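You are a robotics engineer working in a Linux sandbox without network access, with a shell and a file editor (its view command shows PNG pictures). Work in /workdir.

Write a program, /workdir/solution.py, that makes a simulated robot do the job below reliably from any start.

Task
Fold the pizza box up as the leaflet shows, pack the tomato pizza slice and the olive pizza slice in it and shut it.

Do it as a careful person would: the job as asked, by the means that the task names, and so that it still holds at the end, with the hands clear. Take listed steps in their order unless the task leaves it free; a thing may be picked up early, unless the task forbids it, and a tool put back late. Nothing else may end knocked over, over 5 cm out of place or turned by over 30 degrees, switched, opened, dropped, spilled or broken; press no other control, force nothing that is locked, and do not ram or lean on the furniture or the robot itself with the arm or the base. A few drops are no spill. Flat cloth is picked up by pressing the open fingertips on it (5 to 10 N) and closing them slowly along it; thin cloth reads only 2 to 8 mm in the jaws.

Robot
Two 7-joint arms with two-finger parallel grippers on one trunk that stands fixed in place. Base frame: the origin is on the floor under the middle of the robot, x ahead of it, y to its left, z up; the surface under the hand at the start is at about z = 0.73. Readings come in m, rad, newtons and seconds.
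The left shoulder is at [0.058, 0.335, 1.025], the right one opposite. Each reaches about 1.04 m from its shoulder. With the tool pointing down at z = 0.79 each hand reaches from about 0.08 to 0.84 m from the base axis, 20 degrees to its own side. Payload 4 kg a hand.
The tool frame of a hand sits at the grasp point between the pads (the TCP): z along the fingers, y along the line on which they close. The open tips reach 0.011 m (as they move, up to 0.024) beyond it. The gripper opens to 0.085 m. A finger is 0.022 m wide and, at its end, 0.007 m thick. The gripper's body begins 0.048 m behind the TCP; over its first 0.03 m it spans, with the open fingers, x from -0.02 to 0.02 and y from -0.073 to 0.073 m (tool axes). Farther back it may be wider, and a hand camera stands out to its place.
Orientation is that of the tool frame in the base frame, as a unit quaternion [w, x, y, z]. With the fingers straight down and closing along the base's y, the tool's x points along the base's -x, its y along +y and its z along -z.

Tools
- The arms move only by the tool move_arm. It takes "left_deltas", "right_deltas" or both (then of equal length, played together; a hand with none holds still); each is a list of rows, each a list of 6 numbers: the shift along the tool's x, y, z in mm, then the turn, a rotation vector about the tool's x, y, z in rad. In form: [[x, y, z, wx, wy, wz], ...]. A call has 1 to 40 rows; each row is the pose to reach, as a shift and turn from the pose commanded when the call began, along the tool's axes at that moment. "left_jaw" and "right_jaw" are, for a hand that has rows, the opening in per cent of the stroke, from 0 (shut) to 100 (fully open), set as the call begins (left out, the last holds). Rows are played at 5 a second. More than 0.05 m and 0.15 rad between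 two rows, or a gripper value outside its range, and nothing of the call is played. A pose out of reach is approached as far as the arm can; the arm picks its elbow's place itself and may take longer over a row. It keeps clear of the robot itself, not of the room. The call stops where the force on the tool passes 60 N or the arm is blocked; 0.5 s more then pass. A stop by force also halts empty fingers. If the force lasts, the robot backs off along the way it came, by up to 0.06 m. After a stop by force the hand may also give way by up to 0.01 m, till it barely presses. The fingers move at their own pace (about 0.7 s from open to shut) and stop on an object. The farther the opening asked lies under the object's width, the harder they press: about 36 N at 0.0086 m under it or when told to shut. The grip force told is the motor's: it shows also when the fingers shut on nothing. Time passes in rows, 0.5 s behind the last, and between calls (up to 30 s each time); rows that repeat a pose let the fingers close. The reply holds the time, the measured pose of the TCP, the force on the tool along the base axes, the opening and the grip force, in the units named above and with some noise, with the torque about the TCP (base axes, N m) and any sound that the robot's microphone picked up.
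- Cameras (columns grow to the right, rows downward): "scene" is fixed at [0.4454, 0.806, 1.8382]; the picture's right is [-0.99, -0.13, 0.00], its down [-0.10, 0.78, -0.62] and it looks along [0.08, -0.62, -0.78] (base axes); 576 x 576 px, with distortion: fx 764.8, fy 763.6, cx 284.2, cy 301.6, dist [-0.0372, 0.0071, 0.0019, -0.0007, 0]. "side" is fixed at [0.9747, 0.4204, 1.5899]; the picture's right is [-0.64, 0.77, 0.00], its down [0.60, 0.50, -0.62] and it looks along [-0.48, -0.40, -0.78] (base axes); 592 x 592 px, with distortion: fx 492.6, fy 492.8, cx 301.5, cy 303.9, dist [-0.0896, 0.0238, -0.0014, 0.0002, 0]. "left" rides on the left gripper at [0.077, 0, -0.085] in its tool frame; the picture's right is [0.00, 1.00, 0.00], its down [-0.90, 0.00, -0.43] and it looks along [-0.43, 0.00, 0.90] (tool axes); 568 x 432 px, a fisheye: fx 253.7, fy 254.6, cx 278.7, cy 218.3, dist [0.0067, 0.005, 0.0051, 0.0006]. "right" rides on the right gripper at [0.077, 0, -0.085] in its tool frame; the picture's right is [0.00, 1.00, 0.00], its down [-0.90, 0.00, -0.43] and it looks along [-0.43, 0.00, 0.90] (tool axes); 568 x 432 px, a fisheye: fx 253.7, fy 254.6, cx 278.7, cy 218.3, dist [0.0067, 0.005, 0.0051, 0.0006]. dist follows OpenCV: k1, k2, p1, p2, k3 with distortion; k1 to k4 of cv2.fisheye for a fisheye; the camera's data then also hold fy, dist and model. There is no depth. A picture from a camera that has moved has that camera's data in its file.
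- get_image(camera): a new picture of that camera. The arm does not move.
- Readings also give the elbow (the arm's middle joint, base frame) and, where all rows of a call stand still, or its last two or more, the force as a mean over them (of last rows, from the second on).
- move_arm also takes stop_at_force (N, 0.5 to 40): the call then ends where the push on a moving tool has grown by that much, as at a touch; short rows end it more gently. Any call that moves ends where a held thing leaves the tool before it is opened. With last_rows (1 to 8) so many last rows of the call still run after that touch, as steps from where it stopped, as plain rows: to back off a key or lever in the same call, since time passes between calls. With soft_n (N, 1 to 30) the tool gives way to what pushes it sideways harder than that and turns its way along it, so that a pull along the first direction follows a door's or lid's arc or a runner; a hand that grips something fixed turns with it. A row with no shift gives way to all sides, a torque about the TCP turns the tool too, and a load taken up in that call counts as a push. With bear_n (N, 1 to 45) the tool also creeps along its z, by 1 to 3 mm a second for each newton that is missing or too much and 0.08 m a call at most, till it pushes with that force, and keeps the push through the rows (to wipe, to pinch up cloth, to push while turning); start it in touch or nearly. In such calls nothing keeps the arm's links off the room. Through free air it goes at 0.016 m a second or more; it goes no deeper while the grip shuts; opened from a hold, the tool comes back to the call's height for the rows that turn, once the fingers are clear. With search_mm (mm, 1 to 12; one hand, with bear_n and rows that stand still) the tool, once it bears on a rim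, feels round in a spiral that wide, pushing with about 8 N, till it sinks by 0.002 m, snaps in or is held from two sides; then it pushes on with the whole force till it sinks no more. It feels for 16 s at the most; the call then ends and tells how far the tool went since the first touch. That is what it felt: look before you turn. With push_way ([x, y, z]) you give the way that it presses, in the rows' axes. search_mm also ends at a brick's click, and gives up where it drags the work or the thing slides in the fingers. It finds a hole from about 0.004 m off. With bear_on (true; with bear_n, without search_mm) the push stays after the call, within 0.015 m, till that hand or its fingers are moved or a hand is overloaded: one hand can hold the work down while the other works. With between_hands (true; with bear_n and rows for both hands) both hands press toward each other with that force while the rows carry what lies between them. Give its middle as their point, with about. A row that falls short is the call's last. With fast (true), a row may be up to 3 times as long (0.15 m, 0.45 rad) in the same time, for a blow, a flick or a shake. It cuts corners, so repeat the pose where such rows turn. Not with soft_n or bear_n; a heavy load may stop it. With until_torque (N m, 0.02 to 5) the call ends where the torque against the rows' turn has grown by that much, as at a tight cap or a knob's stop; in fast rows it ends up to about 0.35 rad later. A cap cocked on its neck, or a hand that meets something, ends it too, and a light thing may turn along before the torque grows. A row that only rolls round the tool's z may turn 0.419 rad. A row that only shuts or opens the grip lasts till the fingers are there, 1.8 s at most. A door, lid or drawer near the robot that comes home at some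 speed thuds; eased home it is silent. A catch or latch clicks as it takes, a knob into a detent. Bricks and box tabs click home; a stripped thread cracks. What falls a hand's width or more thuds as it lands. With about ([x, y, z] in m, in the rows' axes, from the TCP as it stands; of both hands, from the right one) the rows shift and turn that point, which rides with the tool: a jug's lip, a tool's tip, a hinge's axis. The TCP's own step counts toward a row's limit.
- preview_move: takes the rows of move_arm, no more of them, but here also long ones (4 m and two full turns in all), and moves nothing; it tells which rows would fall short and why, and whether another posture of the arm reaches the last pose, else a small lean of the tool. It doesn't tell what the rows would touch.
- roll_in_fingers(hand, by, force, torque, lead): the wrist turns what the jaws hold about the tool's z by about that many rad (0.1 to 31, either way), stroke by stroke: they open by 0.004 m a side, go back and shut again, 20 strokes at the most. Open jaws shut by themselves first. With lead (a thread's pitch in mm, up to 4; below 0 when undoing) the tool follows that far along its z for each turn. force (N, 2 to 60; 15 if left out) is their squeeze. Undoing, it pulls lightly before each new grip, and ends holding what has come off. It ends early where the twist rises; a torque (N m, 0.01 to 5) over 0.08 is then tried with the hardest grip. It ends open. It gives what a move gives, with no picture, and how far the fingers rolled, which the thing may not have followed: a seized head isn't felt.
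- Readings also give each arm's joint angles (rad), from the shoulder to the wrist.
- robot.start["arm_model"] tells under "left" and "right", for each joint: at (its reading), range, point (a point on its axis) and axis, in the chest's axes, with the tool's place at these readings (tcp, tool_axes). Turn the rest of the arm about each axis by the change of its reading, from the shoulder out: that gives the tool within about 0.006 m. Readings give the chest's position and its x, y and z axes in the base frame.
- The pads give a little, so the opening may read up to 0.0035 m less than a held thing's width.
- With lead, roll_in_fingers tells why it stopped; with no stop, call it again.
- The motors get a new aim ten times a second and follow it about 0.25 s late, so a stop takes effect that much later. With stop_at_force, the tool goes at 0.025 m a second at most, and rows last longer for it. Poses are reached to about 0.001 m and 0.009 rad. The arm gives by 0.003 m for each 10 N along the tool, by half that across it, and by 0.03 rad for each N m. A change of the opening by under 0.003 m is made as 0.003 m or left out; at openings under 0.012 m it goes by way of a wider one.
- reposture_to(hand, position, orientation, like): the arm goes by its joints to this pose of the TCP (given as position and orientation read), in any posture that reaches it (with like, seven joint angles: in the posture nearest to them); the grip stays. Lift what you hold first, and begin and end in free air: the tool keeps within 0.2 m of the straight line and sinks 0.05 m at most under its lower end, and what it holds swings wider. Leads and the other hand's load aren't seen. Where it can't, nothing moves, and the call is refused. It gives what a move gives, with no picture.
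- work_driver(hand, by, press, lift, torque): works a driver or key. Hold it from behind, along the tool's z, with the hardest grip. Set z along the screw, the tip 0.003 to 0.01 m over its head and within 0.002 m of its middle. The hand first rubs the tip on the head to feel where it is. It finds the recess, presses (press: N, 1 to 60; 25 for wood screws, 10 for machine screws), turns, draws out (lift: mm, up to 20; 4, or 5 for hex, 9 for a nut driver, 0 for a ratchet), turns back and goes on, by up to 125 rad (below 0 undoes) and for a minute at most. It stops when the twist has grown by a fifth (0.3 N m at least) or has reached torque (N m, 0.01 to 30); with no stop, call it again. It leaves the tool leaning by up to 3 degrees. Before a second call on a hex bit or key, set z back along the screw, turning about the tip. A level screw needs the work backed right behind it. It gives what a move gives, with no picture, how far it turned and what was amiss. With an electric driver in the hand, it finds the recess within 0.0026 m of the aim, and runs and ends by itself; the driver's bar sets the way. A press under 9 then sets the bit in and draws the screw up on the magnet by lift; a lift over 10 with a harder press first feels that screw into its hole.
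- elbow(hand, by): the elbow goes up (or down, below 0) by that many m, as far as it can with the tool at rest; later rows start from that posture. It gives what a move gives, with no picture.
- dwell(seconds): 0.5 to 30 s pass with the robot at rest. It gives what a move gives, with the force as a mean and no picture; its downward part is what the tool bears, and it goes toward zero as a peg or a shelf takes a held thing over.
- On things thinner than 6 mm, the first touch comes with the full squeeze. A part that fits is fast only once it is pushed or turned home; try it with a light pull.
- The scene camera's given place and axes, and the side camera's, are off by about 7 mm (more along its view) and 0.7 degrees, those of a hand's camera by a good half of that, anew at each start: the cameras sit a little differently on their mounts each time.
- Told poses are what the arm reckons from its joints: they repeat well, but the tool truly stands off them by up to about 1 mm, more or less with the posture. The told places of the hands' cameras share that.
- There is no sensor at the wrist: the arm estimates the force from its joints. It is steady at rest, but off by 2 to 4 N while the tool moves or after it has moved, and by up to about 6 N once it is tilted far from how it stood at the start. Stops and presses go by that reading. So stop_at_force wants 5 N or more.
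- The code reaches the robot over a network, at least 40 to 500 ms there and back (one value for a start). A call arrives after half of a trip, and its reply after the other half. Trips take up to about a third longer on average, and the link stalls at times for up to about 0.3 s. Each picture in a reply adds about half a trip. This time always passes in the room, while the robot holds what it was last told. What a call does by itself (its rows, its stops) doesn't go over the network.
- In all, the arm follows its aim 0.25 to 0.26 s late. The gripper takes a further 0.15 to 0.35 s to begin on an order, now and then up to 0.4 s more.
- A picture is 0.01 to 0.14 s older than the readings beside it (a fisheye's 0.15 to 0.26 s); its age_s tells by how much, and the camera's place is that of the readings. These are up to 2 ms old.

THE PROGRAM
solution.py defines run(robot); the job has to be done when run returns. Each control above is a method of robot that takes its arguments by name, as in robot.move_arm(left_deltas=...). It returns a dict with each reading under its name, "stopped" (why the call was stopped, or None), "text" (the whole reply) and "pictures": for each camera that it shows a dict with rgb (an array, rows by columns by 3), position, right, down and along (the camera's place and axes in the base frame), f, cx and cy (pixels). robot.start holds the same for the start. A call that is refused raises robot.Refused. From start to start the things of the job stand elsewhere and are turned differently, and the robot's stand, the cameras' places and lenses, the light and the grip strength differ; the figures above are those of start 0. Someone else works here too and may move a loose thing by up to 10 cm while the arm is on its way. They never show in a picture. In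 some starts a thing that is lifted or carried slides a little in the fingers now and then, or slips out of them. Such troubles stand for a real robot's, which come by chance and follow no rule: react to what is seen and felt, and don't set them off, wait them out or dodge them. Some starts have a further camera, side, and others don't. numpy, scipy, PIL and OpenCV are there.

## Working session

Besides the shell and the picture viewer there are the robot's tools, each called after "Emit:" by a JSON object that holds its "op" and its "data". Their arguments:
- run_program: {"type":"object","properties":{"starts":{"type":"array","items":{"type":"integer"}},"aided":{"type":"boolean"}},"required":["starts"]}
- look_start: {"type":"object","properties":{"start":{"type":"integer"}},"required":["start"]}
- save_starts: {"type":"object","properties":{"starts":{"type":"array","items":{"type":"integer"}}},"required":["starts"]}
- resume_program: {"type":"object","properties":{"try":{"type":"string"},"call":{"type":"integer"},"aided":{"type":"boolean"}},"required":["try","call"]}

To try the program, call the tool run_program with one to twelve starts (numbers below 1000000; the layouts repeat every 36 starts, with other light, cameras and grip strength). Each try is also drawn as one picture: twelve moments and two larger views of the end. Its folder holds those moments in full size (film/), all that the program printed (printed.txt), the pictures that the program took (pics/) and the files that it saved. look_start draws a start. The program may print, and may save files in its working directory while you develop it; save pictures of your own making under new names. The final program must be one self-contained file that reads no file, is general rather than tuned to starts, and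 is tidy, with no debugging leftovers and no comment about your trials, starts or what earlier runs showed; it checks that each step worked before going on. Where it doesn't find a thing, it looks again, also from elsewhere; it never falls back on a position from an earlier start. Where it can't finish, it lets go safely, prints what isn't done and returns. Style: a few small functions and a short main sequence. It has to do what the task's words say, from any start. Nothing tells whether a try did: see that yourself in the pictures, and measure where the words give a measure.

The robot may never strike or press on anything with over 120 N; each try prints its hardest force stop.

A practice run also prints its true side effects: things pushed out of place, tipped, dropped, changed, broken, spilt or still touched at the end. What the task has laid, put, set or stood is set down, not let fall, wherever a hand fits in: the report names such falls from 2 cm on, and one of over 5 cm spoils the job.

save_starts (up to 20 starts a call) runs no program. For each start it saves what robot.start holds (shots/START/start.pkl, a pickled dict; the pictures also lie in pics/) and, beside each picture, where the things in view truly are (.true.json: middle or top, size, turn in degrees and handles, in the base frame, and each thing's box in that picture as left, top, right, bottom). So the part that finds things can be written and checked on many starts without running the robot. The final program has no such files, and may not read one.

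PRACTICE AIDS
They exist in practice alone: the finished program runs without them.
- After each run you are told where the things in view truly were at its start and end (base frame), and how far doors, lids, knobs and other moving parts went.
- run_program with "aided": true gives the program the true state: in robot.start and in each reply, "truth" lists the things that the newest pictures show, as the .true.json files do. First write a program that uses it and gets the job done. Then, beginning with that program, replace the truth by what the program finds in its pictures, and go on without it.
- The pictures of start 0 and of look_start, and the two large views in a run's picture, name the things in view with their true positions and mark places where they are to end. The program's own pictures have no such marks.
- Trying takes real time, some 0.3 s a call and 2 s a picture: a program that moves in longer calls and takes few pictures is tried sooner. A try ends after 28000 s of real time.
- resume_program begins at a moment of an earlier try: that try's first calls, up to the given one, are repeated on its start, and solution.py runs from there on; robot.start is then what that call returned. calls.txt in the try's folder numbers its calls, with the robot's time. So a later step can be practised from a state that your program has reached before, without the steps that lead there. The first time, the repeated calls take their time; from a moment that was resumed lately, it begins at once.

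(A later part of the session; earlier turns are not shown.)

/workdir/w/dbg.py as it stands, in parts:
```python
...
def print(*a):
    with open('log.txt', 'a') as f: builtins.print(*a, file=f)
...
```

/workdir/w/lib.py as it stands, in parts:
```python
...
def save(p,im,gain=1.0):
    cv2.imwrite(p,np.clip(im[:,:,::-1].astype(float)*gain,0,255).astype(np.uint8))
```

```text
truly, parts that move: pizza box left side turns from 90 (shut) to 0 (open) degrees: 0 at the start, 0 to 149.5 on the way, 90.2 at the end; pizza box left back ear turns from 90 (shut) to 0 (open) degrees: 0 at the start, -27.7 to 157.4 on the way, 89.5 at the end; pizza box left front ear turns from 90 (shut) to 0 (open) degrees: -0 at the start, -27.7 to 158.7 on the way, 89.6 at the end; pizza box back wall turns from 90 (shut) to 0 (open) degrees: -0 at the start, -3.2 to 90.5 on the way, 87.7 at the end; pizza box front wall turns from 90 (shut) to 0 (open) degrees: -0 at the start, -0.1 to 90.8 on the way, 89.5 at the end; pizza box inner wall turns from 90 (shut) to 0 (open) degrees: -0 at the start, -0 to 104.7 on the way, 85.7 at the end; pizza box wall top turns from 90 (shut) to 0 (open) degrees: -0 at the start, -0 to 103 on the way, 93.5 at the end; pizza box right side turns from 90 (shut) to 0 (open) degrees: 0 at the start, 0 to 149.3 on the way, 90.8 at the end

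start 1069: the program ran to its end; ended at 733 s after 349 calls; force stops 0; side effects: none; picture: runs/101_start1069/film.png
truly, at the start (base frame, m): pizza box middle [0.386, -0.205, 0.731], turned -164.0 degrees; tomato pizza slice middle [0.372, 0.106, 0.75], turned -165.0 degrees; pizza box inside top [0.386, -0.206, 0.732], turned -164.0 degrees; olive pizza slice middle [0.347, 0.188, 0.75], turned -160.0 degrees; pizza box back wall middle [0.418, -0.321, 0.731], turned to -0.0 degrees (shut 90.0, open 0.0); pizza box left back ear middle [0.53, -0.289, 0.731], turned to 0.0 degrees (shut 90.0, open 0.0); pizza box leaflet middle [0.702, -0.286, 0.863], turned -80.0 degrees; pizza box left side middle [0.499, -0.173, 0.731], turned to 0.0 degrees (shut 90.0, open 0.0); serving board middle [0.359, 0.147, 0.736], turned 107.0 degrees; pizza box lid middle [0.449, -0.434, 0.731], turned to 0.0 degrees (shut 90.0, open 0.0); pizza box left lid wing middle [0.555, -0.408, 0.731], turned to 0.0 degrees (shut 90.0, open 0.0); pizza box right back ear middle [0.305, -0.352, 0.731], turned to 0.0 degrees (shut 90.0, open 0.0); bottle pump middle [0.501, 0.47, 0.796], turned 0.0 degrees; pizza box right side middle [0.273, -0.236, 0.731], turned to 0.0 degrees (shut 90.0, open 0.0); pizza box right lid wing middle [0.346, -0.466, 0.731], turned to 0.0 degrees (shut 90.0, open 0.0); pizza box front wall middle [0.353, -0.088, 0.731], turned to -0.0 degrees (shut 90.0, open 0.0)
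truly, at the end (base frame, m): pizza box middle [0.308, -0.096, 0.731], turned -180.0 degrees; tomato pizza slice middle [0.312, -0.141, 0.74], turned -179.0 degrees; pizza box inside top [0.308, -0.097, 0.732], turned -180.0 degrees; olive pizza slice middle [0.31, -0.071, 0.74], turned 180.0 degrees; pizza box wall top middle [0.308, -0.003, 0.783], turned to 93.1 degrees (shut 90.0, open 0.0); pizza box lid middle [0.308, -0.102, 0.783], turned to 92.3 degrees (shut 90.0, open 0.0); pizza box lid flap middle [0.308, -0.01, 0.761], turned to 87.5 degrees (shut 90.0, open 0.0); pizza box front wall middle [0.308, -0.001, 0.757], turned to 89.5 degrees (shut 90.0, open 0.0); pizza box inner wall middle [0.308, -0.006, 0.757], turned to 86.1 degrees (shut 90.0, open 0.0); pizza box right front ear middle [0.246, -0.004, 0.757], turned to 89.6 degrees (shut 90.0, open 0.0); pizza box left front ear middle [0.37, -0.003, 0.757], turned to 89.6 degrees (shut 90.0, open 0.0); pizza box right lid wing middle [0.221, -0.098, 0.762], turned to 91.6 degrees (shut 90.0, open 0.0); pizza box back wall middle [0.309, -0.192, 0.757], turned to 87.7 degrees (shut 90.0, open 0.0); pizza box right back ear middle [0.245, -0.189, 0.757], turned to 89.5 degrees (shut 90.0, open 0.0); pizza box right side middle [0.217, -0.097, 0.757], turned to 89.7 degrees (shut 90.0, open 0.0); pizza box left lid wing middle [0.394, -0.097, 0.762], turned to 93.5 degrees (shut 90.0, open 0.0)
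truly, parts that move: pizza box back wall turns from 90 (shut) to 0 (open) degrees: -0 at the start, -3.7 to 90.5 on the way, 87.7 at the end; pizza box left back ear turns from 90 (shut) to 0 (open) degrees: 0 at the start, -27.7 to 154.3 on the way, 89.5 at the end; pizza box left side turns from 90 (shut) to 0 (open) degrees: 0 at the start, 0 to 149.9 on the way, 89.7 at the end; pizza box lid turns from 90 (shut) to 0 (open) degrees: 0 at the start, -2.8 to 92.3 on the way, 92.3 at the end; pizza box left lid wing turns from 90 (shut) to 0 (open) degrees: 0 at the start, 0 to 157.1 on the way, 93.5 at the end; pizza box right back ear turns from 90 (shut) to 0 (open) degrees: 0 at the start, -27 to 157.7 on the way, 89.5 at the end; pizza box right side turns from 90 (shut) to 0 (open) degrees: 0 at the start, 0 to 148.7 on the way, 89.7 at the end; pizza box right lid wing turns from 90 (shut) to 0 (open) degrees: 0 at the start, 0 to 154.1 on the way, 91.6 at the end

start 1070: the program ran to its end; ended at 730 s after 350 calls; force stops 0; side effects: none; picture: runs/101_start1070/film.png
truly, at the start (base frame, m): pizza box middle [0.379, -0.247, 0.731], turned -174.0 degrees; tomato pizza slice middle [0.41, 0.24, 0.75], turned -24.0 degrees; pizza box inside top [0.379, -0.248, 0.732], turned -174.0 degrees; olive pizza slice middle [0.378, 0.16, 0.75], turned -19.0 degrees; pizza box left side middle [0.495, -0.235, 0.731], turned to 0.0 degrees (shut 90.0, open 0.0); pizza box left back ear middle [0.507, -0.354, 0.731], turned to 0.0 degrees (shut 90.0, open 0.0); pizza box left front ear middle [0.482, -0.114, 0.731], turned to -0.0 degrees (shut 90.0, open 0.0); pizza box back wall middle [0.391, -0.367, 0.731], turned to -0.0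 degrees (shut 90.0, open 0.0); pizza box front wall middle [0.366, -0.127, 0.731], turned to -0.0 degrees (shut 90.0, open 0.0); pizza box leaflet middle [0.745, -0.174, 0.863], turned -110.0 degrees; pizza box wall top middle [0.363, -0.099, 0.731], turned to -0.0 degrees (shut 90.0, open 0.0); pizza box inner wall middle [0.36, -0.071, 0.731], turned to -0.0 degrees (shut 90.0, open 0.0); serving board middle [0.394, 0.2, 0.736], turned -112.0 degrees; pizza box right side middle [0.262, -0.26, 0.731], turned to 0.0 degrees (shut 90.0, open 0.0); pizza box left lid wing middle [0.512, -0.476, 0.731], turned to 0.0 degrees (shut 90.0, open 0.0); pizza box right back ear middle [0.275, -0.379, 0.731], turned to 0.0 degrees (shut 90.0, open 0.0)
truly, at the end (base frame, m): pizza box middle [0.339, -0.041, 0.731], turned 180.0 degrees; tomato pizza slice middle [0.342, -0.092, 0.74], turned 0.0 degrees; pizza box inside top [0.339, -0.042, 0.732], turned 180.0 degrees; olive pizza slice middle [0.341, -0.022, 0.74], turned 0.0 degrees; pizza box wall top middle [0.34, 0.052, 0.783], turned to 93.6 degrees (shut 90.0, open 0.0); pizza box lid middle [0.339, -0.046, 0.784], turned to 91.9 degrees (shut 90.0, open 0.0); pizza box lid flap middle [0.34, 0.046, 0.762], turned to 87.9 degrees (shut 90.0, open 0.0); pizza box front wall middle [0.34, 0.054, 0.757], turned to 89.5 degrees (shut 90.0, open 0.0); pizza box inner wall middle [0.34, 0.049, 0.757], turned to 85.6 degrees (shut 90.0, open 0.0); pizza box right front ear middle [0.278, 0.052, 0.757], turned to 89.6 degrees (shut 90.0, open 0.0); pizza box left front ear middle [0.402, 0.052, 0.757], turned to 89.6 degrees (shut 90.0, open 0.0); pizza box right lid wing middle [0.253, -0.042, 0.763], turned to 92.8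 degrees (shut 90.0, open 0.0); pizza box back wall middle [0.339, -0.136, 0.757], turned to 87.7 degrees (shut 90.0, open 0.0); pizza box right side middle [0.248, -0.04, 0.757], turned to 89.8 degrees (shut 90.0, open 0.0); pizza box right back ear middle [0.276, -0.133, 0.757], turned to 89.5 degrees (shut 90.0, open 0.0); pizza box left lid wing middle [0.426, -0.043, 0.763], turned to 93.8 degrees (shut 90.0, open 0.0)
truly, parts that move: pizza box left side turns from 90 (shut) to 0 (open) degrees: 0 at the start, 0 to 149.7 on the way, 89.8 at the end; pizza box left back ear turns from 90 (shut) to 0 (open) degrees: 0 at the start, -27.7 to 156.2 on the way, 89.5 at the end; pizza box left front ear turns from 90 (shut) to 0 (open) degrees: -0 at the start, -27.7 to 159.4 on the way, 89.6 at the end; pizza box back wall turns from 90 (shut) to 0 (open) degrees: -0 at the start, -3.1 to 90.5 on the way, 87.7 at the end; pizza box front wall turns from 90 (shut) to 0 (open) degrees: -0 at the start, -0.1 to 90.9 on the way, 89.5 at the end; pizza box wall top turns from 90 (shut) to 0 (open) degrees: -0 at the start, -0 to 97.7 on the way, 93.6 at the end; pizza box inner wall turns from 90 (shut) to 0 (open) degrees: -0 at the start, -0 to 107.3 on the way, 85.6 at the end; pizza box right side turns from 90 (shut) to 0 (open) degrees: 0 at the start, 0 to 149.6 on the way, 89.8 at the end

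start 1071: the program ran to its end; ended at 770 s after 385 calls; force stops 0; side effects: none; picture: runs/101_start1071/film.png
truly, at the start (base frame, m): pizza box middle [0.493, -0.16, 0.731], turned 39.0 degrees; tomato pizza slice middle [0.411, 0.23, 0.75], turned 179.0 degrees; pizza box inside top [0.493, -0.159, 0.732], turned 39.0 degrees; olive pizza slice middle [0.41, 0.316, 0.75], turned -176.0 degrees; serving board middle [0.411, 0.273, 0.736], turned 91.0 degrees; pizza box right lid wing middle [0.427, 0.096, 0.731], turned to 0.0 degrees (shut 90.0, open 0.0); pizza box back wall middle [0.418, -0.066, 0.731], turned to -0.0 degrees (shut 90.0, open 0.0); pizza box right back ear middle [0.51, 0.006, 0.731], turned to 0.0 degrees (shut 90.0, open 0.0); pizza box left side middle [0.402, -0.233, 0.731], turned to 0.0 degrees (shut 90.0, open 0.0); pizza box left back ear middle [0.327, -0.139, 0.731], turned to 0.0 degrees (shut 90.0, open 0.0); pizza box right side middle [0.585, -0.087, 0.731], turned to -0.0 degrees (shut 90.0, open 0.0); pizza box lid middle [0.345, 0.025, 0.731], turned to -0.0 degrees (shut 90.0, open 0.0); pizza box front wall middle [0.569, -0.255, 0.731], turned to -0.0 degrees (shut 90.0, open 0.0); pizza box lid flap middle [0.274, 0.114, 0.731], turned to 0.0 degrees (shut 90.0, open 0.0); pizza box left front ear middle [0.478, -0.328, 0.731], turned to -0.0 degrees (shut 90.0, open 0.0); pizza box wall top middle [0.587, -0.277, 0.731], turned to -0.0 degrees (shut 90.0, open 0.0)
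truly, at the end (base frame, m): pizza box middle [0.391, -0.01, 0.731], turned 180.0 degrees; tomato pizza slice middle [0.392, -0.061, 0.74], turned 179.0 degrees; pizza box inside top [0.391, -0.011, 0.732], turned 180.0 degrees; olive pizza slice middle [0.394, 0.006, 0.74], turned 179.0 degrees; pizza box wall top middle [0.392, 0.083, 0.783], turned to 93.4 degrees (shut 90.0, open 0.0); pizza box lid middle [0.391, -0.015, 0.782], turned to 92.7 degrees (shut 90.0, open 0.0); pizza box lid flap middle [0.392, 0.076, 0.76], turned to 87.1 degrees (shut 90.0, open 0.0); pizza box front wall middle [0.392, 0.085, 0.757], turned to 89.5 degrees (shut 90.0, open 0.0); pizza box inner wall middle [0.392, 0.08, 0.757], turned to 85.8 degrees (shut 90.0, open 0.0); pizza box left front ear middle [0.454, 0.082, 0.757], turned to 89.6 degrees (shut 90.0, open 0.0); pizza box right lid wing middle [0.305, -0.011, 0.761], turned to 93.6 degrees (shut 90.0, open 0.0); pizza box back wall middle [0.391, -0.106, 0.757], turned to 87.7 degrees (shut 90.0, open 0.0); pizza box right side middle [0.3, -0.009, 0.757], turned to 89.7 degrees (shut 90.0, open 0.0); pizza box left back ear middle [0.454, -0.103, 0.757], turned to 89.5 degrees (shut 90.0, open 0.0); pizza box left lid wing middle [0.477, -0.012, 0.761], turned to 94.2 degrees (shut 90.0, open 0.0); pizza box left side middle [0.483, -0.01, 0.757], turned to 89.7 degrees (shut 90.0, open 0.0)
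truly, parts that move: pizza box right lid wing turns from 90 (shut) to 0 (open) degrees: 0 at the start, 0 to 157.2 on the way, 93.6 at the end; pizza box back wall turns from 90 (shut) to 0 (open) degrees: -0 at the start, -4.1 to 90.5 on the way, 87.7 at the end; pizza box right back ear turns from 90 (shut) to 0 (open) degrees: 0 at the start, -26.6 to 157.5 on the way, 89.5 at the end; pizza box left side turns from 90 (shut) to 0 (open) degrees: 0 at the start, 0 to 148.3 on the way, 89.7 at the end; pizza box left back ear turns from 90 (shut) to 0 (open) degrees: 0 at the start, -25.9 to 157.3 on the way, 89.5 at the end; pizza box right side turns from 90 (shut) to 0 (open) degrees: -0 at the start, -0 to 148.5 on the way, 89.7 at the end; pizza box lid turns from 90 (shut) to 0 (open) degrees: -0 at the start, -3 to 92.7 on the way, 92.7 at the end; pizza box front wall turns from 90 (shut) to 0 (open) degrees: -0 at the start, -0.1 to 90.9 on the way, 89.5 at the end

start 1073: the program ran to its end; ended at 746 s after 356 calls; force stops 0; side effects: none; picture: runs/101_start1073/film.png
truly, at the start (base frame, m): pizza box middle [0.467, -0.044, 0.731], turned -152.0 degrees; tomato pizza slice middle [0.514, 0.295, 0.75], turned -101.0 degrees; pizza box inside top [0.467, -0.045, 0.732], turned -152.0 degrees; olive pizza slice middle [0.429, 0.307, 0.75], turned -96.0 degrees; bottle pump middle [0.601, 0.62, 0.796], turned 0.0 degrees; pizza box back wall middle [0.524, -0.15, 0.731], turned to -0.0 degrees (shut 90.0, open 0.0); pizza box left back ear middle [0.626, -0.094, 0.731], turned to 0.0 degrees (shut 90.0, open 0.0); serving board middle [0.472, 0.301, 0.736], turned 171.0 degrees; pizza box right back ear middle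 [0.421, -0.205, 0.731], turned to 0.0 degrees (shut 90.0, open 0.0); pizza box left side middle [0.57, 0.012, 0.731], turned to 0.0 degrees (shut 90.0, open 0.0); pizza box lid middle [0.579, -0.253, 0.731], turned to 0.0 degrees (shut 90.0, open 0.0); palm brush middle [0.68, 0.625, 0.774], turned 90.0 degrees; pizza box right side middle [0.364, -0.099, 0.731], turned to 0.0 degrees (shut 90.0, open 0.0); pizza box left lid wing middle [0.677, -0.205, 0.731], turned to 0.0 degrees (shut 90.0, open 0.0); pizza box right lid wing middle [0.486, -0.308, 0.731], turned to 0.0 degrees (shut 90.0, open 0.0); pizza box front wall middle [0.41, 0.063, 0.731], turned to -0.0 degrees (shut 90.0, open 0.0)
truly, at the end (base frame, m): pizza box middle [0.391, -0.009, 0.731], turned 180.0 degrees; tomato pizza slice middle [0.39, -0.063, 0.74], turned 0.0 degrees; pizza box inside top [0.391, -0.01, 0.732], turned 180.0 degrees; olive pizza slice middle [0.395, 0.016, 0.74], turned 1.0 degrees; pizza box wall top middle [0.392, 0.084, 0.783], turned to 94.1 degrees (shut 90.0, open 0.0); pizza box lid middle [0.391, -0.014, 0.784], turned to 91.7 degrees (shut 90.0, open 0.0); pizza box lid flap middle [0.392, 0.078, 0.763], turned to 88.1 degrees (shut 90.0, open 0.0); pizza box front wall middle [0.392, 0.086, 0.757], turned to 89.5 degrees (shut 90.0, open 0.0); pizza box inner wall middle [0.392, 0.081, 0.757], turned to 85.1 degrees (shut 90.0, open 0.0); pizza box left front ear middle [0.453, 0.084, 0.757], turned to 89.6 degrees (shut 90.0, open 0.0); pizza box right lid wing middle [0.305, -0.01, 0.763], turned to 93.1 degrees (shut 90.0, open 0.0); pizza box back wall middle [0.391, -0.104, 0.757], turned to 87.7 degrees (shut 90.0, open 0.0); pizza box right back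 ear middle [0.328, -0.1, 0.757], turned to 90.2 degrees (shut 90.0, open 0.0); pizza box right side middle [0.3, -0.008, 0.757], turned to 89.8 degrees (shut 90.0, open 0.0); pizza box left lid wing middle [0.478, -0.01, 0.763], turned to 93.4 degrees (shut 90.0, open 0.0); pizza box left back ear middle [0.454, -0.101, 0.757], turned to 90.1 degrees (shut 90.0, open 0.0)
truly, parts that move: pizza box back wall turns from 90 (shut) to 0 (open) degrees: -0 at the start, -2.2 to 90.5 on the way, 87.7 at the end; pizza box left back ear turns from 90 (shut) to 0 (open) degrees: 0 at the start, -27.7 to 156.6 on the way, 90.1 at the end; pizza box right back ear turns from 90 (shut) to 0 (open) degrees: 0 at the start, -27.7 to 159.9 on the way, 90.2 at the end; pizza box left side turns from 90 (shut) to 0 (open) degrees: 0 at the start, 0 to 149.1 on the way, 89.7 at the end; pizza box lid turns from 90 (shut) to 0 (open) degrees: 0 at the start, -0.5 to 91.7 on the way, 91.7 at the end; pizza box right side turns from 90 (shut) to 0 (open) degrees: 0 at the start, 0 to 150.1 on the way, 89.8 at the end; pizza box left lid wing turns from 90 (shut) to 0 (open) degrees: 0 at the start, 0 to 157.6 on the way, 93.4 at the end; pizza box right lid wing turns from 90 (shut) to 0 (open) degrees: 0 at the start, -0.2 to 156.3 on the way, 93.1 at the end

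start 1074: the program ran to its end; ended at 734 s after 358 calls; force stops 0; side effects: none; picture: runs/101_start1074/film.png
truly, at the start (base frame, m): pizza box middle [0.436, -0.1, 0.731], turned 164.0 degrees; tomato pizza slice middle [0.518, 0.231, 0.751], turned -59.0 degrees; pizza box inside top [0.436, -0.101, 0.732], turned 164.0 degrees; olive pizza slice middle [0.446, 0.184, 0.752], turned -54.0 degrees; serving board middle [0.482, 0.207, 0.737], turned -147.0 degrees; pizza box inner wall middle [0.486, 0.07, 0.731], turned to -0.1 degrees (shut 90.0, open 0.0); bottle pump middle [0.601, 0.52, 0.796], turned 0.0 degrees; pizza box wall top middle [0.478, 0.043, 0.731], turned to -0.1 degrees (shut 90.0, open 0.0); pizza box back wall middle [0.403, -0.216, 0.731], turned to 0.0 degrees (shut 90.0, open 0.0); pizza box left side middle [0.549, -0.133, 0.731], turned to -0.0 degrees (shut 90.0, open 0.0); pizza box right side middle [0.324, -0.067, 0.731], turned to 0.0 degrees (shut 90.0, open 0.0); pizza box front wall middle [0.47, 0.016, 0.731], turned to -0.1 degrees (shut 90.0, open 0.0); pizza box left back ear middle [0.515, -0.248, 0.731], turned to 0.0 degrees (shut 90.0, open 0.0); pizza box right back ear middle [0.291, -0.183, 0.731], turned to 0.0 degrees (shut 90.0, open 0.0); pizza box right front ear middle [0.358, 0.049, 0.731], turned to -0.0 degrees (shut 90.0, open 0.0); pizza box left front ear middle [0.582, -0.016, 0.731], turned to -0.0 degrees (shut 90.0, open 0.0)
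truly, at the end (base frame, m): pizza box middle [0.391, -0.039, 0.731], turned 179.0 degrees; tomato pizza slice middle [0.389, -0.091, 0.74], turned -1.0 degrees; pizza box inside top [0.391, -0.04, 0.732], turned 179.0 degrees; olive pizza slice middle [0.391, -0.011, 0.74], turned -1.0 degrees; pizza box wall top middle [0.392, 0.054, 0.783], turned to 93.7 degrees (shut 90.0, open 0.0); pizza box lid middle [0.391, -0.044, 0.784], turned to 91.4 degrees (shut 90.0, open 0.0); pizza box lid flap middle [0.392, 0.048, 0.764], turned to 88.3 degrees (shut 90.0, open 0.0); pizza box front wall middle [0.392, 0.056, 0.757], turned to 89.5 degrees (shut 90.0, open 0.0); pizza box inner wall middle [0.392, 0.051, 0.757], turned to 85.5 degrees (shut 90.0, open 0.0); pizza box right front ear middle [0.33, 0.054, 0.757], turned to 89.6 degrees (shut 90.0, open 0.0); pizza box left front ear middle [0.454, 0.053, 0.757], turned to 89.6 degrees (shut 90.0, open 0.0); pizza box right lid wing middle [0.305, -0.039, 0.764], turned to 92.9 degrees (shut 90.0, open 0.0); pizza box back wall middle [0.39, -0.134, 0.757], turned to 87.7 degrees (shut 90.0, open 0.0); pizza box right side middle [0.3, -0.038, 0.757], turned to 89.7 degrees (shut 90.0, open 0.0); pizza box right back ear middle [0.327, -0.13, 0.757], turned to 89.9 degrees (shut 90.0, open 0.0); pizza box left lid wing middle [0.477, -0.041, 0.764], turned to 94.3 degrees (shut 90.0, open 0.0)
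truly, parts that move: pizza box inner wall turns from 90 (shut) to 0 (open) degrees: -0.1 at the start, -0.1 to 107.4 on the way, 85.5 at the end; pizza box wall top turns from 90 (shut) to 0 (open) degrees: -0.1 at the start, -0.1 to 97.7 on the way, 93.7 at the end; pizza box back wall turns from 90 (shut) to 0 (open) degrees: 0 at the start, -3.1 to 90.5 on the way, 87.7 at the end; pizza box left side turns from 90 (shut) to 0 (open) degrees: -0 at the start, -0 to 148.9 on the way, 89.7 at the end; pizza box right side turns from 90 (shut) to 0 (open) degrees: 0 at the start, 0 to 149.6 on the way, 89.7 at the end; pizza box front wall turns from 90 (shut) to 0 (open) degrees: -0.1 at the start, -0.1 to 90.9 on the way, 89.5 at the end; pizza box left back ear turns from 90 (shut) to 0 (open) degrees: 0 at the start, -27.5 to 157.2 on the way, 89.9 at the end; pizza box right back ear turns from 90 (shut) to 0 (open) degrees: 0 at the start, -27.7 to 156.3 on the way, 89.9 at the end

start 1075: the program ran to its end; ended at 712 s after 350 calls; force stops 0; side effects: none; picture: runs/101_start1075/film.png
truly, at the start (base frame, m): pizza box middle [0.398, -0.076, 0.731], turned 176.0 degrees; tomato pizza slice middle [0.352, 0.283, 0.75], turned -16.0 degrees; pizza box inside top [0.398, -0.077, 0.732], turned 176.0 degrees; olive pizza slice middle [0.331, 0.199, 0.75], turned -11.0 degrees; bottle pump middle [0.501, 0.57, 0.796], turned 0.0 degrees; pizza box left side middle [0.515, -0.084, 0.731], turned to 0.0 degrees (shut 90.0, open 0.0); pizza box leaflet middle [0.688, -0.115, 0.863], turned -99.0 degrees; pizza box back wall middle [0.39, -0.196, 0.731], turned to -0.0 degrees (shut 90.0, open 0.0); serving board middle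 [0.341, 0.241, 0.736], turned -104.0 degrees; pizza box left back ear middle [0.506, -0.204, 0.731], turned to 0.0 degrees (shut 90.0, open 0.0); palm brush middle [0.58, 0.575, 0.774], turned 90.0 degrees; pizza box front wall middle [0.407, 0.045, 0.731], turned to -0.0 degrees (shut 90.0, open 0.0); pizza box left front ear middle [0.523, 0.037, 0.731], turned to -0.0 degrees (shut 90.0, open 0.0); pizza box right side middle [0.281, -0.067, 0.731], turned to 0.0 degrees (shut 90.0, open 0.0); pizza box wall top middle [0.409, 0.073, 0.731], turned to -0.0 degrees (shut 90.0, open 0.0); pizza box right back ear middle [0.273, -0.187, 0.731], turned to 0.0 degrees (shut 90.0, open 0.0)
truly, at the end (base frame, m): pizza box middle [0.308, -0.008, 0.731], turned -180.0 degrees; tomato pizza slice middle [0.309, -0.061, 0.74], turned 0.0 degrees; pizza box inside top [0.308, -0.009, 0.732], turned -180.0 degrees; olive pizza slice middle [0.309, 0.013, 0.74], turned 1.0 degrees; pizza box wall top middle [0.308, 0.084, 0.783], turned to 94.5 degrees (shut 90.0, open 0.0); pizza box lid middle [0.308, -0.014, 0.781], turned to 93.5 degrees (shut 90.0, open 0.0); pizza box front wall middle [0.308, 0.087, 0.757], turned to 89.5 degrees (shut 90.0, open 0.0); pizza box inner wall middle [0.308, 0.082, 0.757], turned to 84.6 degrees (shut 90.0, open 0.0); pizza box lid flap middle [0.308, 0.078, 0.757], turned to 86.4 degrees (shut 90.0, open 0.0); pizza box right front ear middle [0.246, 0.084, 0.756], turned to 89.6 degrees (shut 90.0, open 0.0); pizza box left front ear middle [0.369, 0.084, 0.757], turned to 89.6 degrees (shut 90.0, open 0.0); pizza box back wall middle [0.308, -0.104, 0.757], turned to 87.8 degrees (shut 90.0, open 0.0); pizza box right lid wing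 middle [0.221, -0.01, 0.76], turned to 93.7 degrees (shut 90.0, open 0.0); pizza box right back ear middle [0.245, -0.1, 0.756], turned to 90.1 degrees (shut 90.0, open 0.0); pizza box right side middle [0.217, -0.008, 0.757], turned to 91.0 degrees (shut 90.0, open 0.0); pizza box left back ear middle [0.371, -0.1, 0.757], turned to 89.8 degrees (shut 90.0, open 0.0)
truly, parts that move: pizza box left side turns from 90 (shut) to 0 (open) degrees: 0 at the start, 0 to 148.9 on the way, 90.2 at the end; pizza box back wall turns from 90 (shut) to 0 (open) degrees: -0 at the start, -3.2 to 90.5 on the way, 87.8 at the end; pizza box left back ear turns from 90 (shut) to 0 (open) degrees: 0 at the start, -27.6 to 158.1 on the way, 89.8 at the end; pizza box front wall turns from 90 (shut) to 0 (open) degrees: -0 at the start, -0.1 to 90.9 on the way, 89.5 at the end; pizza box left front ear turns from 90 (shut) to 0 (open) degrees: -0 at the start, -27.7 to 157.3 on the way, 89.6 at the end; pizza box right side turns from 90 (shut) to 0 (open) degrees: 0 at the start, 0 to 149.6 on the way, 91 at the end; pizza box wall top turns from 90 (shut) to 0 (open) degrees: -0 at the start, -0 to 103 on the way, 94.5 at the end; pizza box right back ear turns from 90 (shut) to 0 (open) degrees: 0 at the start, -27.7 to 157.6 on the way, 90.1 at the end

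start 1076: the program ran to its end; ended at 772 s after 356 calls; force stops 0; side effects: none; picture: runs/101_start1076/film.png
truly, at the start (base frame, m): pizza box middle [0.389, -0.164, 0.731], turned -147.0 degrees; tomato pizza slice middle [0.393, 0.228, 0.75], turned 80.0 degrees; pizza box inside top [0.389, -0.165, 0.732], turned -147.0 degrees; olive pizza slice middle [0.478, 0.216, 0.75], turned 85.0 degrees; serving board middle [0.436, 0.222, 0.736], turned -8.0 degrees; bottle pump middle [0.551, 0.52, 0.796], turned 0.0 degrees; palm brush middle [0.63, 0.525, 0.774], turned 90.0 degrees; pizza box left side middle [0.487, -0.1, 0.731], turned to 0.0 degrees (shut 90.0, open 0.0); pizza box left front ear middle [0.42, 0.001, 0.731], turned to -0.0 degrees (shut 90.0, open 0.0); pizza box front wall middle [0.323, -0.063, 0.731], turned to -0.0 degrees (shut 90.0, open 0.0); pizza box left back ear middle [0.552, -0.201, 0.731], turned to 0.0 degrees (shut 90.0, open 0.0); pizza box wall top middle [0.307, -0.04, 0.731], turned to -0.0 degrees (shut 90.0, open 0.0); pizza box back wall middle [0.455, -0.265, 0.731], turned to -0.0 degrees (shut 90.0, open 0.0); pizza box inner wall middle [0.292, -0.016, 0.731], turned to -0.0 degrees (shut 90.0, open 0.0); pizza box right side middle [0.291, -0.229, 0.731], turned to 0.0 degrees (shut 90.0, open 0.0); small wooden board middle [0.635, 0.595, 0.771], turned -90.0 degrees
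truly, at the end (base frame, m): pizza box middle [0.339, -0.01, 0.731], turned 180.0 degrees; tomato pizza slice middle [0.336, -0.064, 0.74], turned -179.0 degrees; pizza box inside top [0.339, -0.011, 0.732], turned 180.0 degrees; olive pizza slice middle [0.337, 0.011, 0.74], turned 178.0 degrees; pizza box wall top middle [0.339, 0.083, 0.783], turned to 93.6 degrees (shut 90.0, open 0.0); pizza box lid middle [0.339, -0.015, 0.784], turned to 91.7 degrees (shut 90.0, open 0.0); pizza box lid flap middle [0.339, 0.077, 0.762], turned to 88.1 degrees (shut 90.0, open 0.0); pizza box front wall middle [0.339, 0.085, 0.757], turned to 89.5 degrees (shut 90.0, open 0.0); pizza box inner wall middle [0.339, 0.08, 0.757], turned to 85.6 degrees (shut 90.0, open 0.0); pizza box right front ear middle [0.278, 0.083, 0.756], turned to 89.6 degrees (shut 90.0, open 0.0); pizza box right lid wing middle [0.252, -0.011, 0.763], turned to 92.7 degrees (shut 90.0, open 0.0); pizza box back wall middle [0.338, -0.105, 0.757], turned to 87.8 degrees (shut 90.0, open 0.0); pizza box right side middle [0.248, -0.009, 0.757], turned to 90.7 degrees (shut 90.0, open 0.0); pizza box right back ear middle [0.275, -0.101, 0.756], turned to 92.1 degrees (shut 90.0, open 0.0); pizza box left lid wing middle [0.425, -0.011, 0.763], turned to 93.6 degrees (shut 90.0, open 0.0); pizza box left back ear middle [0.401, -0.102, 0.757], turned to 91.1 degrees (shut 90.0, open 0.0)
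truly, parts that move: pizza box left side turns from 90 (shut) to 0 (open) degrees: 0 at the start, 0 to 150 on the way, 90.2 at the end; pizza box left front ear turns from 90 (shut) to 0 (open) degrees: -0 at the start, -27.7 to 158 on the way, 89.6 at the end; pizza box front wall turns from 90 (shut) to 0 (open) degrees: -0 at the start, -0.1 to 90.8 on the way, 89.5 at the end; pizza box left back ear turns from 90 (shut) to 0 (open) degrees: 0 at the start, -27.7 to 155.2 on the way, 91.1 at the end; pizza box wall top turns from 90 (shut) to 0 (open) degrees: -0 at the start, -0 to 102.8 on the way, 93.6 at the end; pizza box back wall turns from 90 (shut) to 0 (open) degrees: -0 at the start, -3.6 to 90.5 on the way, 87.8 at the end; pizza box inner wall turns from 90 (shut) to 0 (open) degrees: -0 at the start, -0 to 104.2 on the way, 85.6 at the end; pizza box right side turns from 90 (shut) to 0 (open) degrees: 0 at the start, 0 to 149.9 on the way, 90.7 at the end

start 1077: the program ran to its end; ended at 783 s after 353 calls; force stops 0; side effects: none; picture: runs/101_start1077/film.png
truly, at the start (base frame, m): pizza box middle [0.503, -0.197, 0.731], turned 161.0 degrees; tomato pizza slice middle [0.454, 0.181, 0.75], turned 125.0 degrees; pizza box inside top [0.502, -0.198, 0.732], turned 161.0 degrees; olive pizza slice middle [0.523, 0.232, 0.75], turned 130.0 degrees; pizza box back wall middle [0.464, -0.311, 0.731], turned to -0.0 degrees (shut 90.0, open 0.0); pizza box right side middle [0.392, -0.16, 0.731], turned to 0.0 degrees (shut 90.0, open 0.0); pizza box left side middle [0.614, -0.234, 0.731], turned to 0.0 degrees (shut 90.0, open 0.0); pizza box right back ear middle [0.354, -0.273, 0.731], turned to 0.0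 degrees (shut 90.0, open 0.0); pizza box left back ear middle [0.575, -0.348, 0.731], turned to 0.0 degrees (shut 90.0, open 0.0); pizza box front wall middle [0.541, -0.083, 0.731], turned to -0.0 degrees (shut 90.0, open 0.0); serving board middle [0.489, 0.206, 0.736], turned 37.0 degrees; pizza box wall top middle [0.55, -0.056, 0.731], turned to -0.0 degrees (shut 90.0, open 0.0); pizza box lid middle [0.427, -0.422, 0.731], turned to 0.0 degrees (shut 90.0, open 0.0); pizza box right front ear middle [0.431, -0.045, 0.731], turned to -0.0 degrees (shut 90.0, open 0.0); pizza box left front ear middle [0.652, -0.119, 0.731], turned to -0.0 degrees (shut 90.0, open 0.0); pizza box inner wall middle [0.559, -0.029, 0.731], turned to -0.0 degrees (shut 90.0, open 0.0)
truly, at the end (base frame, m): pizza box middle [0.39, -0.04, 0.731], turned 180.0 degrees; tomato pizza slice middle [0.394, -0.095, 0.74], turned 180.0 degrees; pizza box inside top [0.39, -0.041, 0.732], turned 180.0 degrees; olive pizza slice middle [0.391, -0.023, 0.74], turned 179.0 degrees; pizza box wall top middle [0.391, 0.053, 0.783], turned to 94.0 degrees (shut 90.0, open 0.0); pizza box lid middle [0.39, -0.046, 0.785], turned to 90.9 degrees (shut 90.0, open 0.0); pizza box lid flap middle [0.391, 0.046, 0.766], turned to 88.7 degrees (shut 90.0, open 0.0); pizza box front wall middle [0.391, 0.055, 0.757], turned to 89.5 degrees (shut 90.0, open 0.0); pizza box inner wall middle [0.391, 0.05, 0.757], turned to 85.2 degrees (shut 90.0, open 0.0); pizza box right front ear middle [0.329, 0.053, 0.757], turned to 89.6 degrees (shut 90.0, open 0.0); pizza box left front ear middle [0.453, 0.052, 0.757], turned to 89.6 degrees (shut 90.0, open 0.0); pizza box right lid wing middle [0.304,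 -0.041, 0.765], turned to 94.2 degrees (shut 90.0, open 0.0); pizza box back wall middle [0.39, -0.136, 0.757], turned to 87.6 degrees (shut 90.0, open 0.0); pizza box right back ear middle [0.327, -0.132, 0.757], turned to 89.8 degrees (shut 90.0, open 0.0); pizza box right side middle [0.299, -0.039, 0.757], turned to 89.7 degrees (shut 90.0, open 0.0); pizza box left lid wing middle [0.477, -0.042, 0.765], turned to 93.4 degrees (shut 90.0, open 0.0)
truly, parts that move: pizza box back wall turns from 90 (shut) to 0 (open) degrees: -0 at the start, -3.9 to 90.5 on the way, 87.6 at the end; pizza box right side turns from 90 (shut) to 0 (open) degrees: 0 at the start, 0 to 149.7 on the way, 89.7 at the end; pizza box left side turns from 90 (shut) to 0 (open) degrees: 0 at the start, 0 to 149.6 on the way, 89.7 at the end; pizza box right back ear turns from 90 (shut) to 0 (open) degrees: 0 at the start, -27.7 to 160.9 on the way, 89.8 at the end; pizza box left back ear turns from 90 (shut) to 0 (open) degrees: 0 at the start, -27.7 to 155.8 on the way, 89.8 at the end; pizza box front wall turns from 90 (shut) to 0 (open) degrees: -0 at the start, -0.1 to 90.8 on the way, 89.5 at the end; pizza box wall top turns from 90 (shut) to 0 (open) degrees: -0 at the start, -0 to 98 on the way, 94 at the end; pizza box lid turns from 90 (shut) to 0 (open) degrees: 0 at the start, -2.7 to 90.9 on the way, 90.9 at the end

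start 1079: the program ran to its end; ended at 785 s after 348 calls; force stops 0; side effects: none; picture: runs/101_start1079/film.png
truly, at the start (base frame, m): pizza box middle [0.39, -0.193, 0.731], turned 162.0 degrees; tomato pizza slice middle [0.422, 0.172, 0.75], turned 120.0 degrees; pizza box inside top [0.39, -0.194, 0.732], turned 162.0 degrees; olive pizza slice middle [0.494, 0.217, 0.75], turned 125.0 degrees; pizza box leaflet middle [0.685, -0.207, 0.863], turned -90.0 degrees; serving board middle [0.458, 0.195, 0.736], turned 32.0 degrees; pizza box left side middle [0.502, -0.229, 0.731], turned to -0.0 degrees (shut 90.0, open 0.0); pizza box left back ear middle [0.464, -0.343, 0.731], turned to 0.0 degrees (shut 90.0, open 0.0); pizza box left front ear middle [0.539, -0.114, 0.731], turned to -0.0 degrees (shut 90.0, open 0.0); bottle pump middle [0.551, 0.52, 0.796], turned 0.0 degrees; pizza box back wall middle [0.353, -0.308, 0.731], turned to -0.0 degrees (shut 90.0, open 0.0); pizza box left lid wing middle [0.419, -0.456, 0.731], turned to 0.0 degrees (shut 90.0, open 0.0); palm brush middle [0.63, 0.525, 0.774], turned 90.0 degrees; pizza box front wall middle [0.428, -0.078, 0.731], turned to -0.0 degrees (shut 90.0, open 0.0); pizza box wall top middle [0.436, -0.051, 0.731], turned to -0.0 degrees (shut 90.0, open 0.0); pizza box lid middle [0.317, -0.419, 0.731], turned to -0.0 degrees (shut 90.0, open 0.0)
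truly, at the end (base frame, m): pizza box middle [0.343, -0.053, 0.731], turned 179.0 degrees; tomato pizza slice middle [0.342, -0.108, 0.74], turned 180.0 degrees; pizza box inside top [0.343, -0.054, 0.732], turned 179.0 degrees; olive pizza slice middle [0.346, -0.034, 0.74], turned 178.0 degrees; pizza box wall top middle [0.344, 0.04, 0.783], turned to 93.9 degrees (shut 90.0, open 0.0); pizza box lid middle [0.343, -0.059, 0.783], turned to 92.0 degrees (shut 90.0, open 0.0); pizza box lid flap middle [0.344, 0.033, 0.762], turned to 87.8 degrees (shut 90.0, open 0.0); pizza box front wall middle [0.344, 0.042, 0.757], turned to 89.5 degrees (shut 90.0, open 0.0); pizza box inner wall middle [0.344, 0.037, 0.757], turned to 85.3 degrees (shut 90.0, open 0.0); pizza box right front ear middle [0.283, 0.04, 0.757], turned to 89.6 degrees (shut 90.0, open 0.0); pizza box left front ear middle [0.406, 0.039, 0.757], turned to 89.6 degrees (shut 90.0, open 0.0); pizza box right lid wing middle [0.256, -0.054, 0.763], turned to 91.7 degrees (shut 90.0, open 0.0); pizza box back wall middle [0.342, -0.149, 0.757], turned to 87.7 degrees (shut 90.0, open 0.0); pizza box right side middle [0.252, -0.052, 0.757], turned to 90.4 degrees (shut 90.0, open 0.0); pizza box right back ear middle [0.279, -0.144, 0.757], turned to 90.3 degrees (shut 90.0, open 0.0); pizza box left lid wing middle [0.429, -0.056, 0.763], turned to 95.1 degrees (shut 90.0, open 0.0)
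truly, parts that move: pizza box left side turns from 90 (shut) to 0 (open) degrees: -0 at the start, -0 to 149.5 on the way, 89.8 at the end; pizza box left back ear turns from 90 (shut) to 0 (open) degrees: 0 at the start, -27.7 to 157.2 on the way, 89.9 at the end; pizza box left front ear turns from 90 (shut) to 0 (open) degrees: -0 at the start, -27.7 to 158.4 on the way, 89.6 at the end; pizza box back wall turns from 90 (shut) to 0 (open) degrees: -0 at the start, -3.1 to 90.5 on the way, 87.7 at the end; pizza box left lid wing turns from 90 (shut) to 0 (open) degrees: 0 at the start, 0 to 159.4 on the way, 95.1 at the end; pizza box front wall turns from 90 (shut) to 0 (open) degrees: -0 at the start, -0.1 to 90.9 on the way, 89.5 at the end; pizza box wall top turns from 90 (shut) to 0 (open) degrees: -0 at the start, -0 to 102.9 on the way, 93.9 at the end; pizza box lid turns from 90 (shut) to 0 (open) degrees: -0 at the start, -3.1 to 92 on the way, 92 at the end
```

```bash
cd /workdir && for d in runs/101_start*; do echo "== $d: $(cat $d/printed.txt 2>/dev/null | tr '\n' '|' | cut -c1-300)"; done; ls runs/101_start1065 runs/101_start1065/film; python3 -c "
from PIL import Image
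im=Image.open('runs/101_start1065/film.png'); print(im.size)"
```

```text
== runs/101_start1065: 
== runs/101_start1066: 
== runs/101_start1067: 
== runs/101_start1069: 
== runs/101_start1070: 
== runs/101_start1071: 
== runs/101_start1073: 
== runs/101_start1074: 
== runs/101_start1075: 
== runs/101_start1076: 
== runs/101_start1077: 
== runs/101_start1079: 
runs/101_start1065:
calls.txt
film
film.png
pics
printed.txt
solution.py

runs/101_start1065/film:
00_0s.png
01_34s.png
02_57s.png
03_93s.png
04_129s.png
05_169s.png
06_222s.png
07_280s.png
08_350s.png
09_481s.png
10_598s.png
11_713s.png
(1280, 1000)
```

View /workdir/runs/101_start1077/film.png

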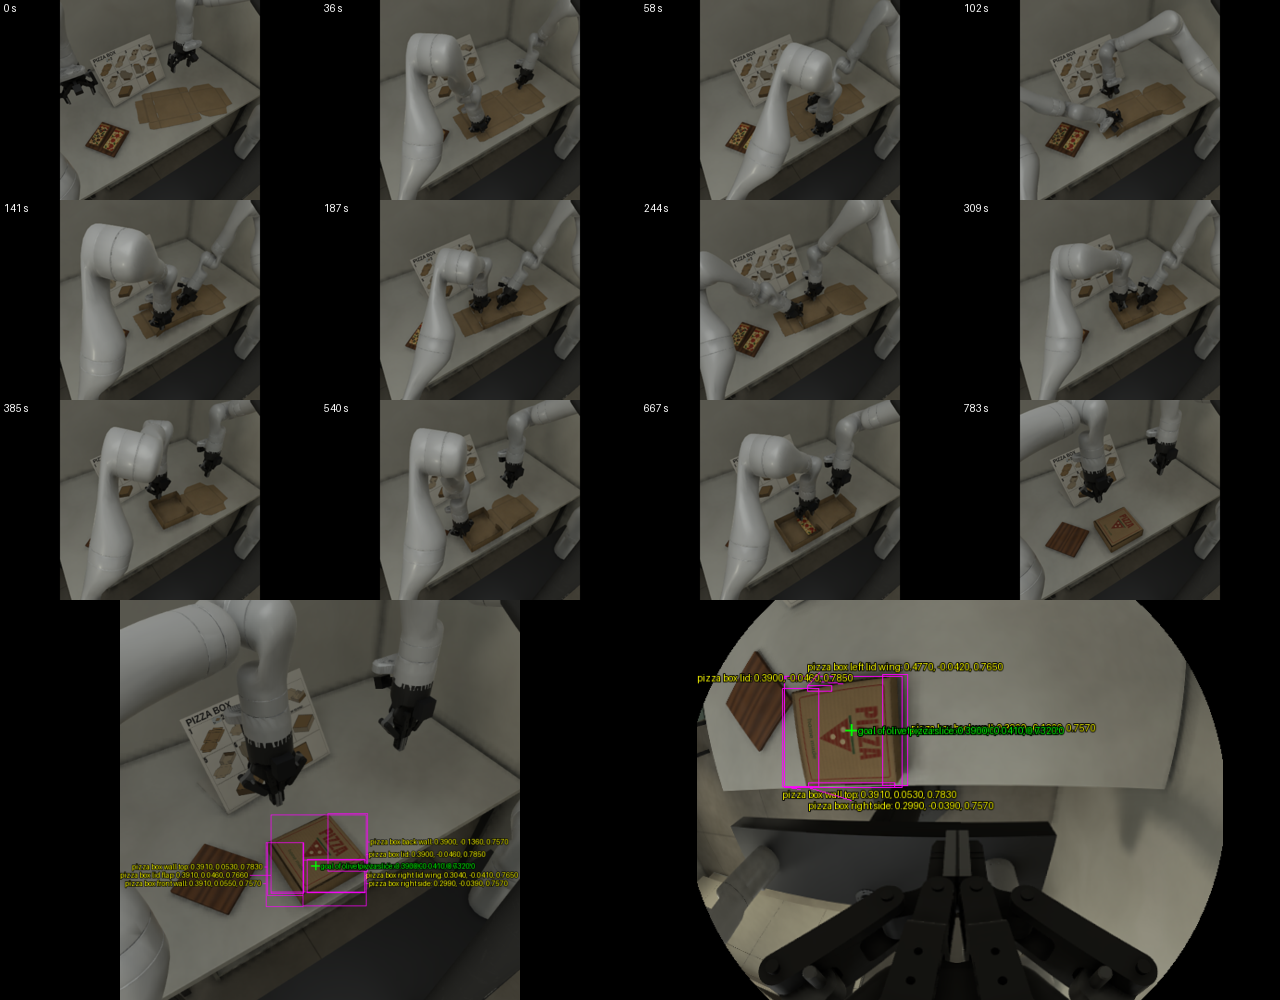

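```bash
cd /workdir && python3 - <<'E'
import glob
from PIL import Image, ImageDraw
ds=sorted(glob.glob('runs/101_start*'))
M=Image.new('RGB',(4*400,3*400))
for i,d in enumerate(ds):
    f=sorted(glob.glob(d+'/film/11_*.png'))[0]
    im=Image.open(f).convert('RGB').resize((400,400))
    ImageDraw.Draw(im).text((5,5),d[-4:],fill=(255,255,0))
    M.paste(im,(400*(i%4),400*(i//4)))
M.save('w/ends101.png')
E
cmp solution.py runs/101_start1065/solution.py && cmp solution.py w/final_098.py && echo identical; grep -nE "open\(|import os|pickle|truth|save|imwrite" solution.py
```

```text
identical
```

View /workdir/w/ends101.png

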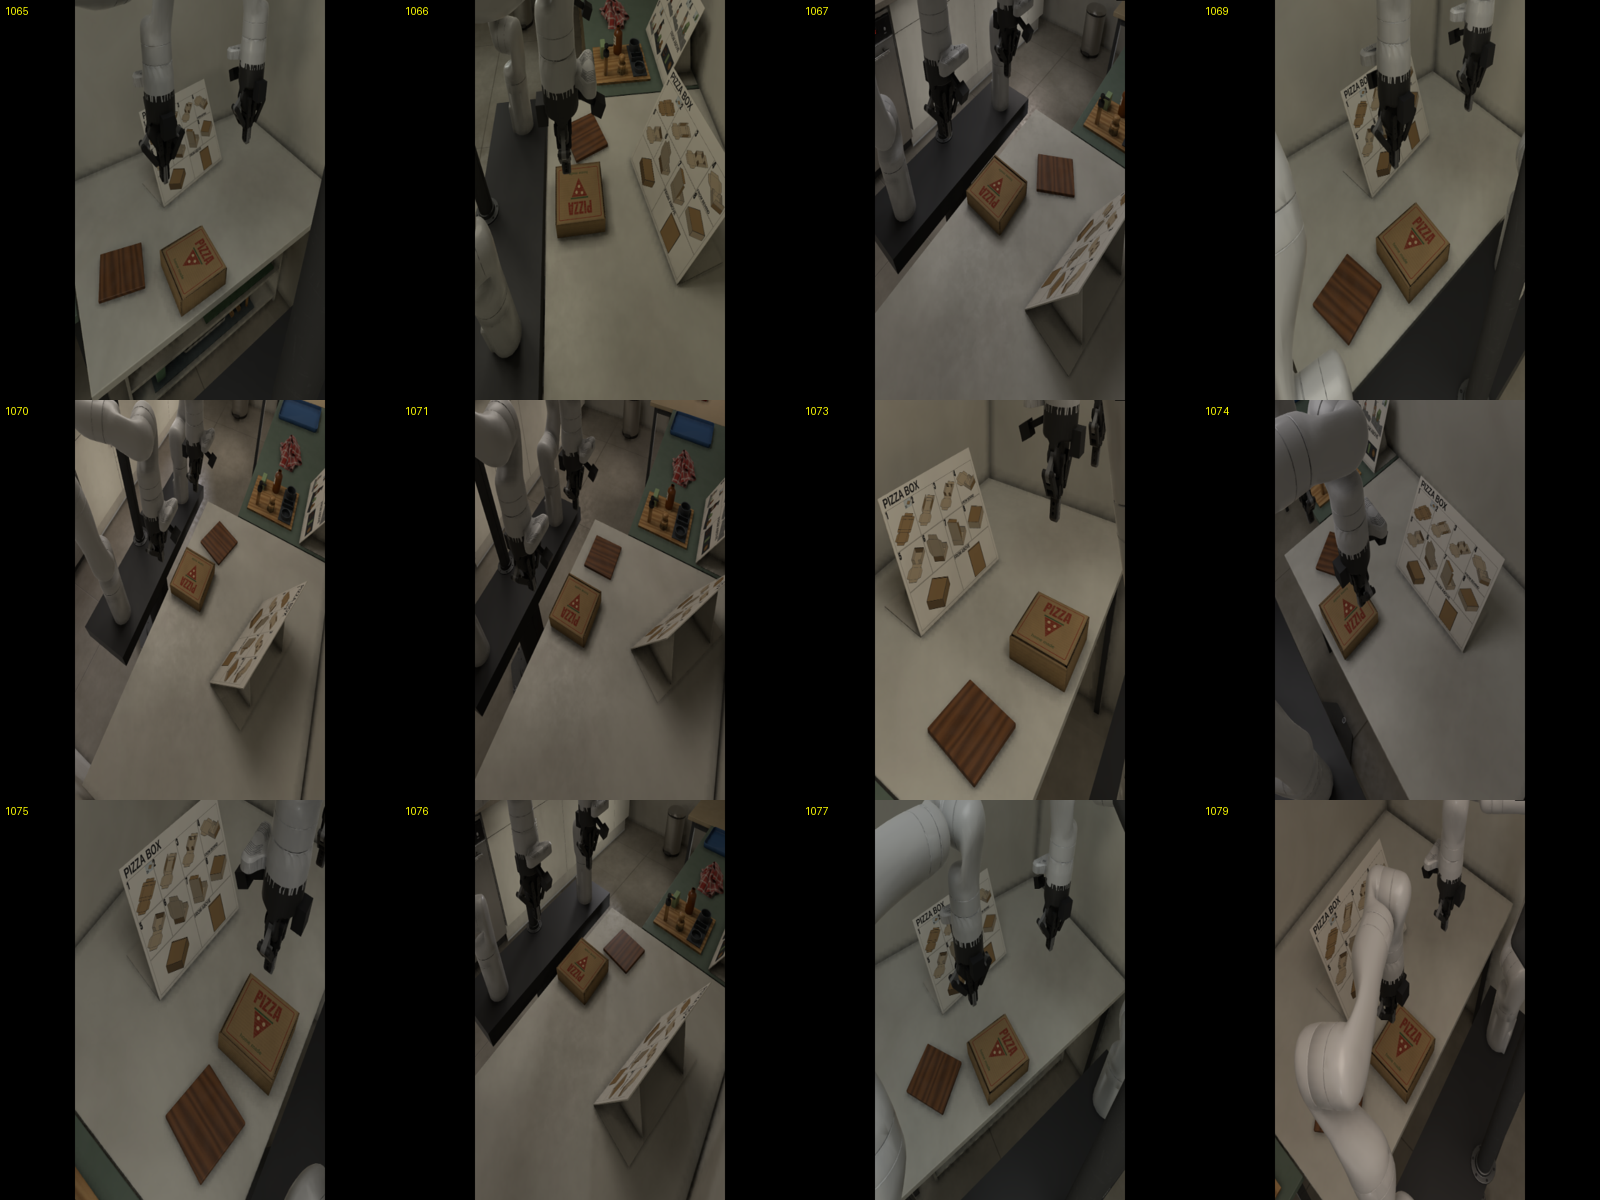

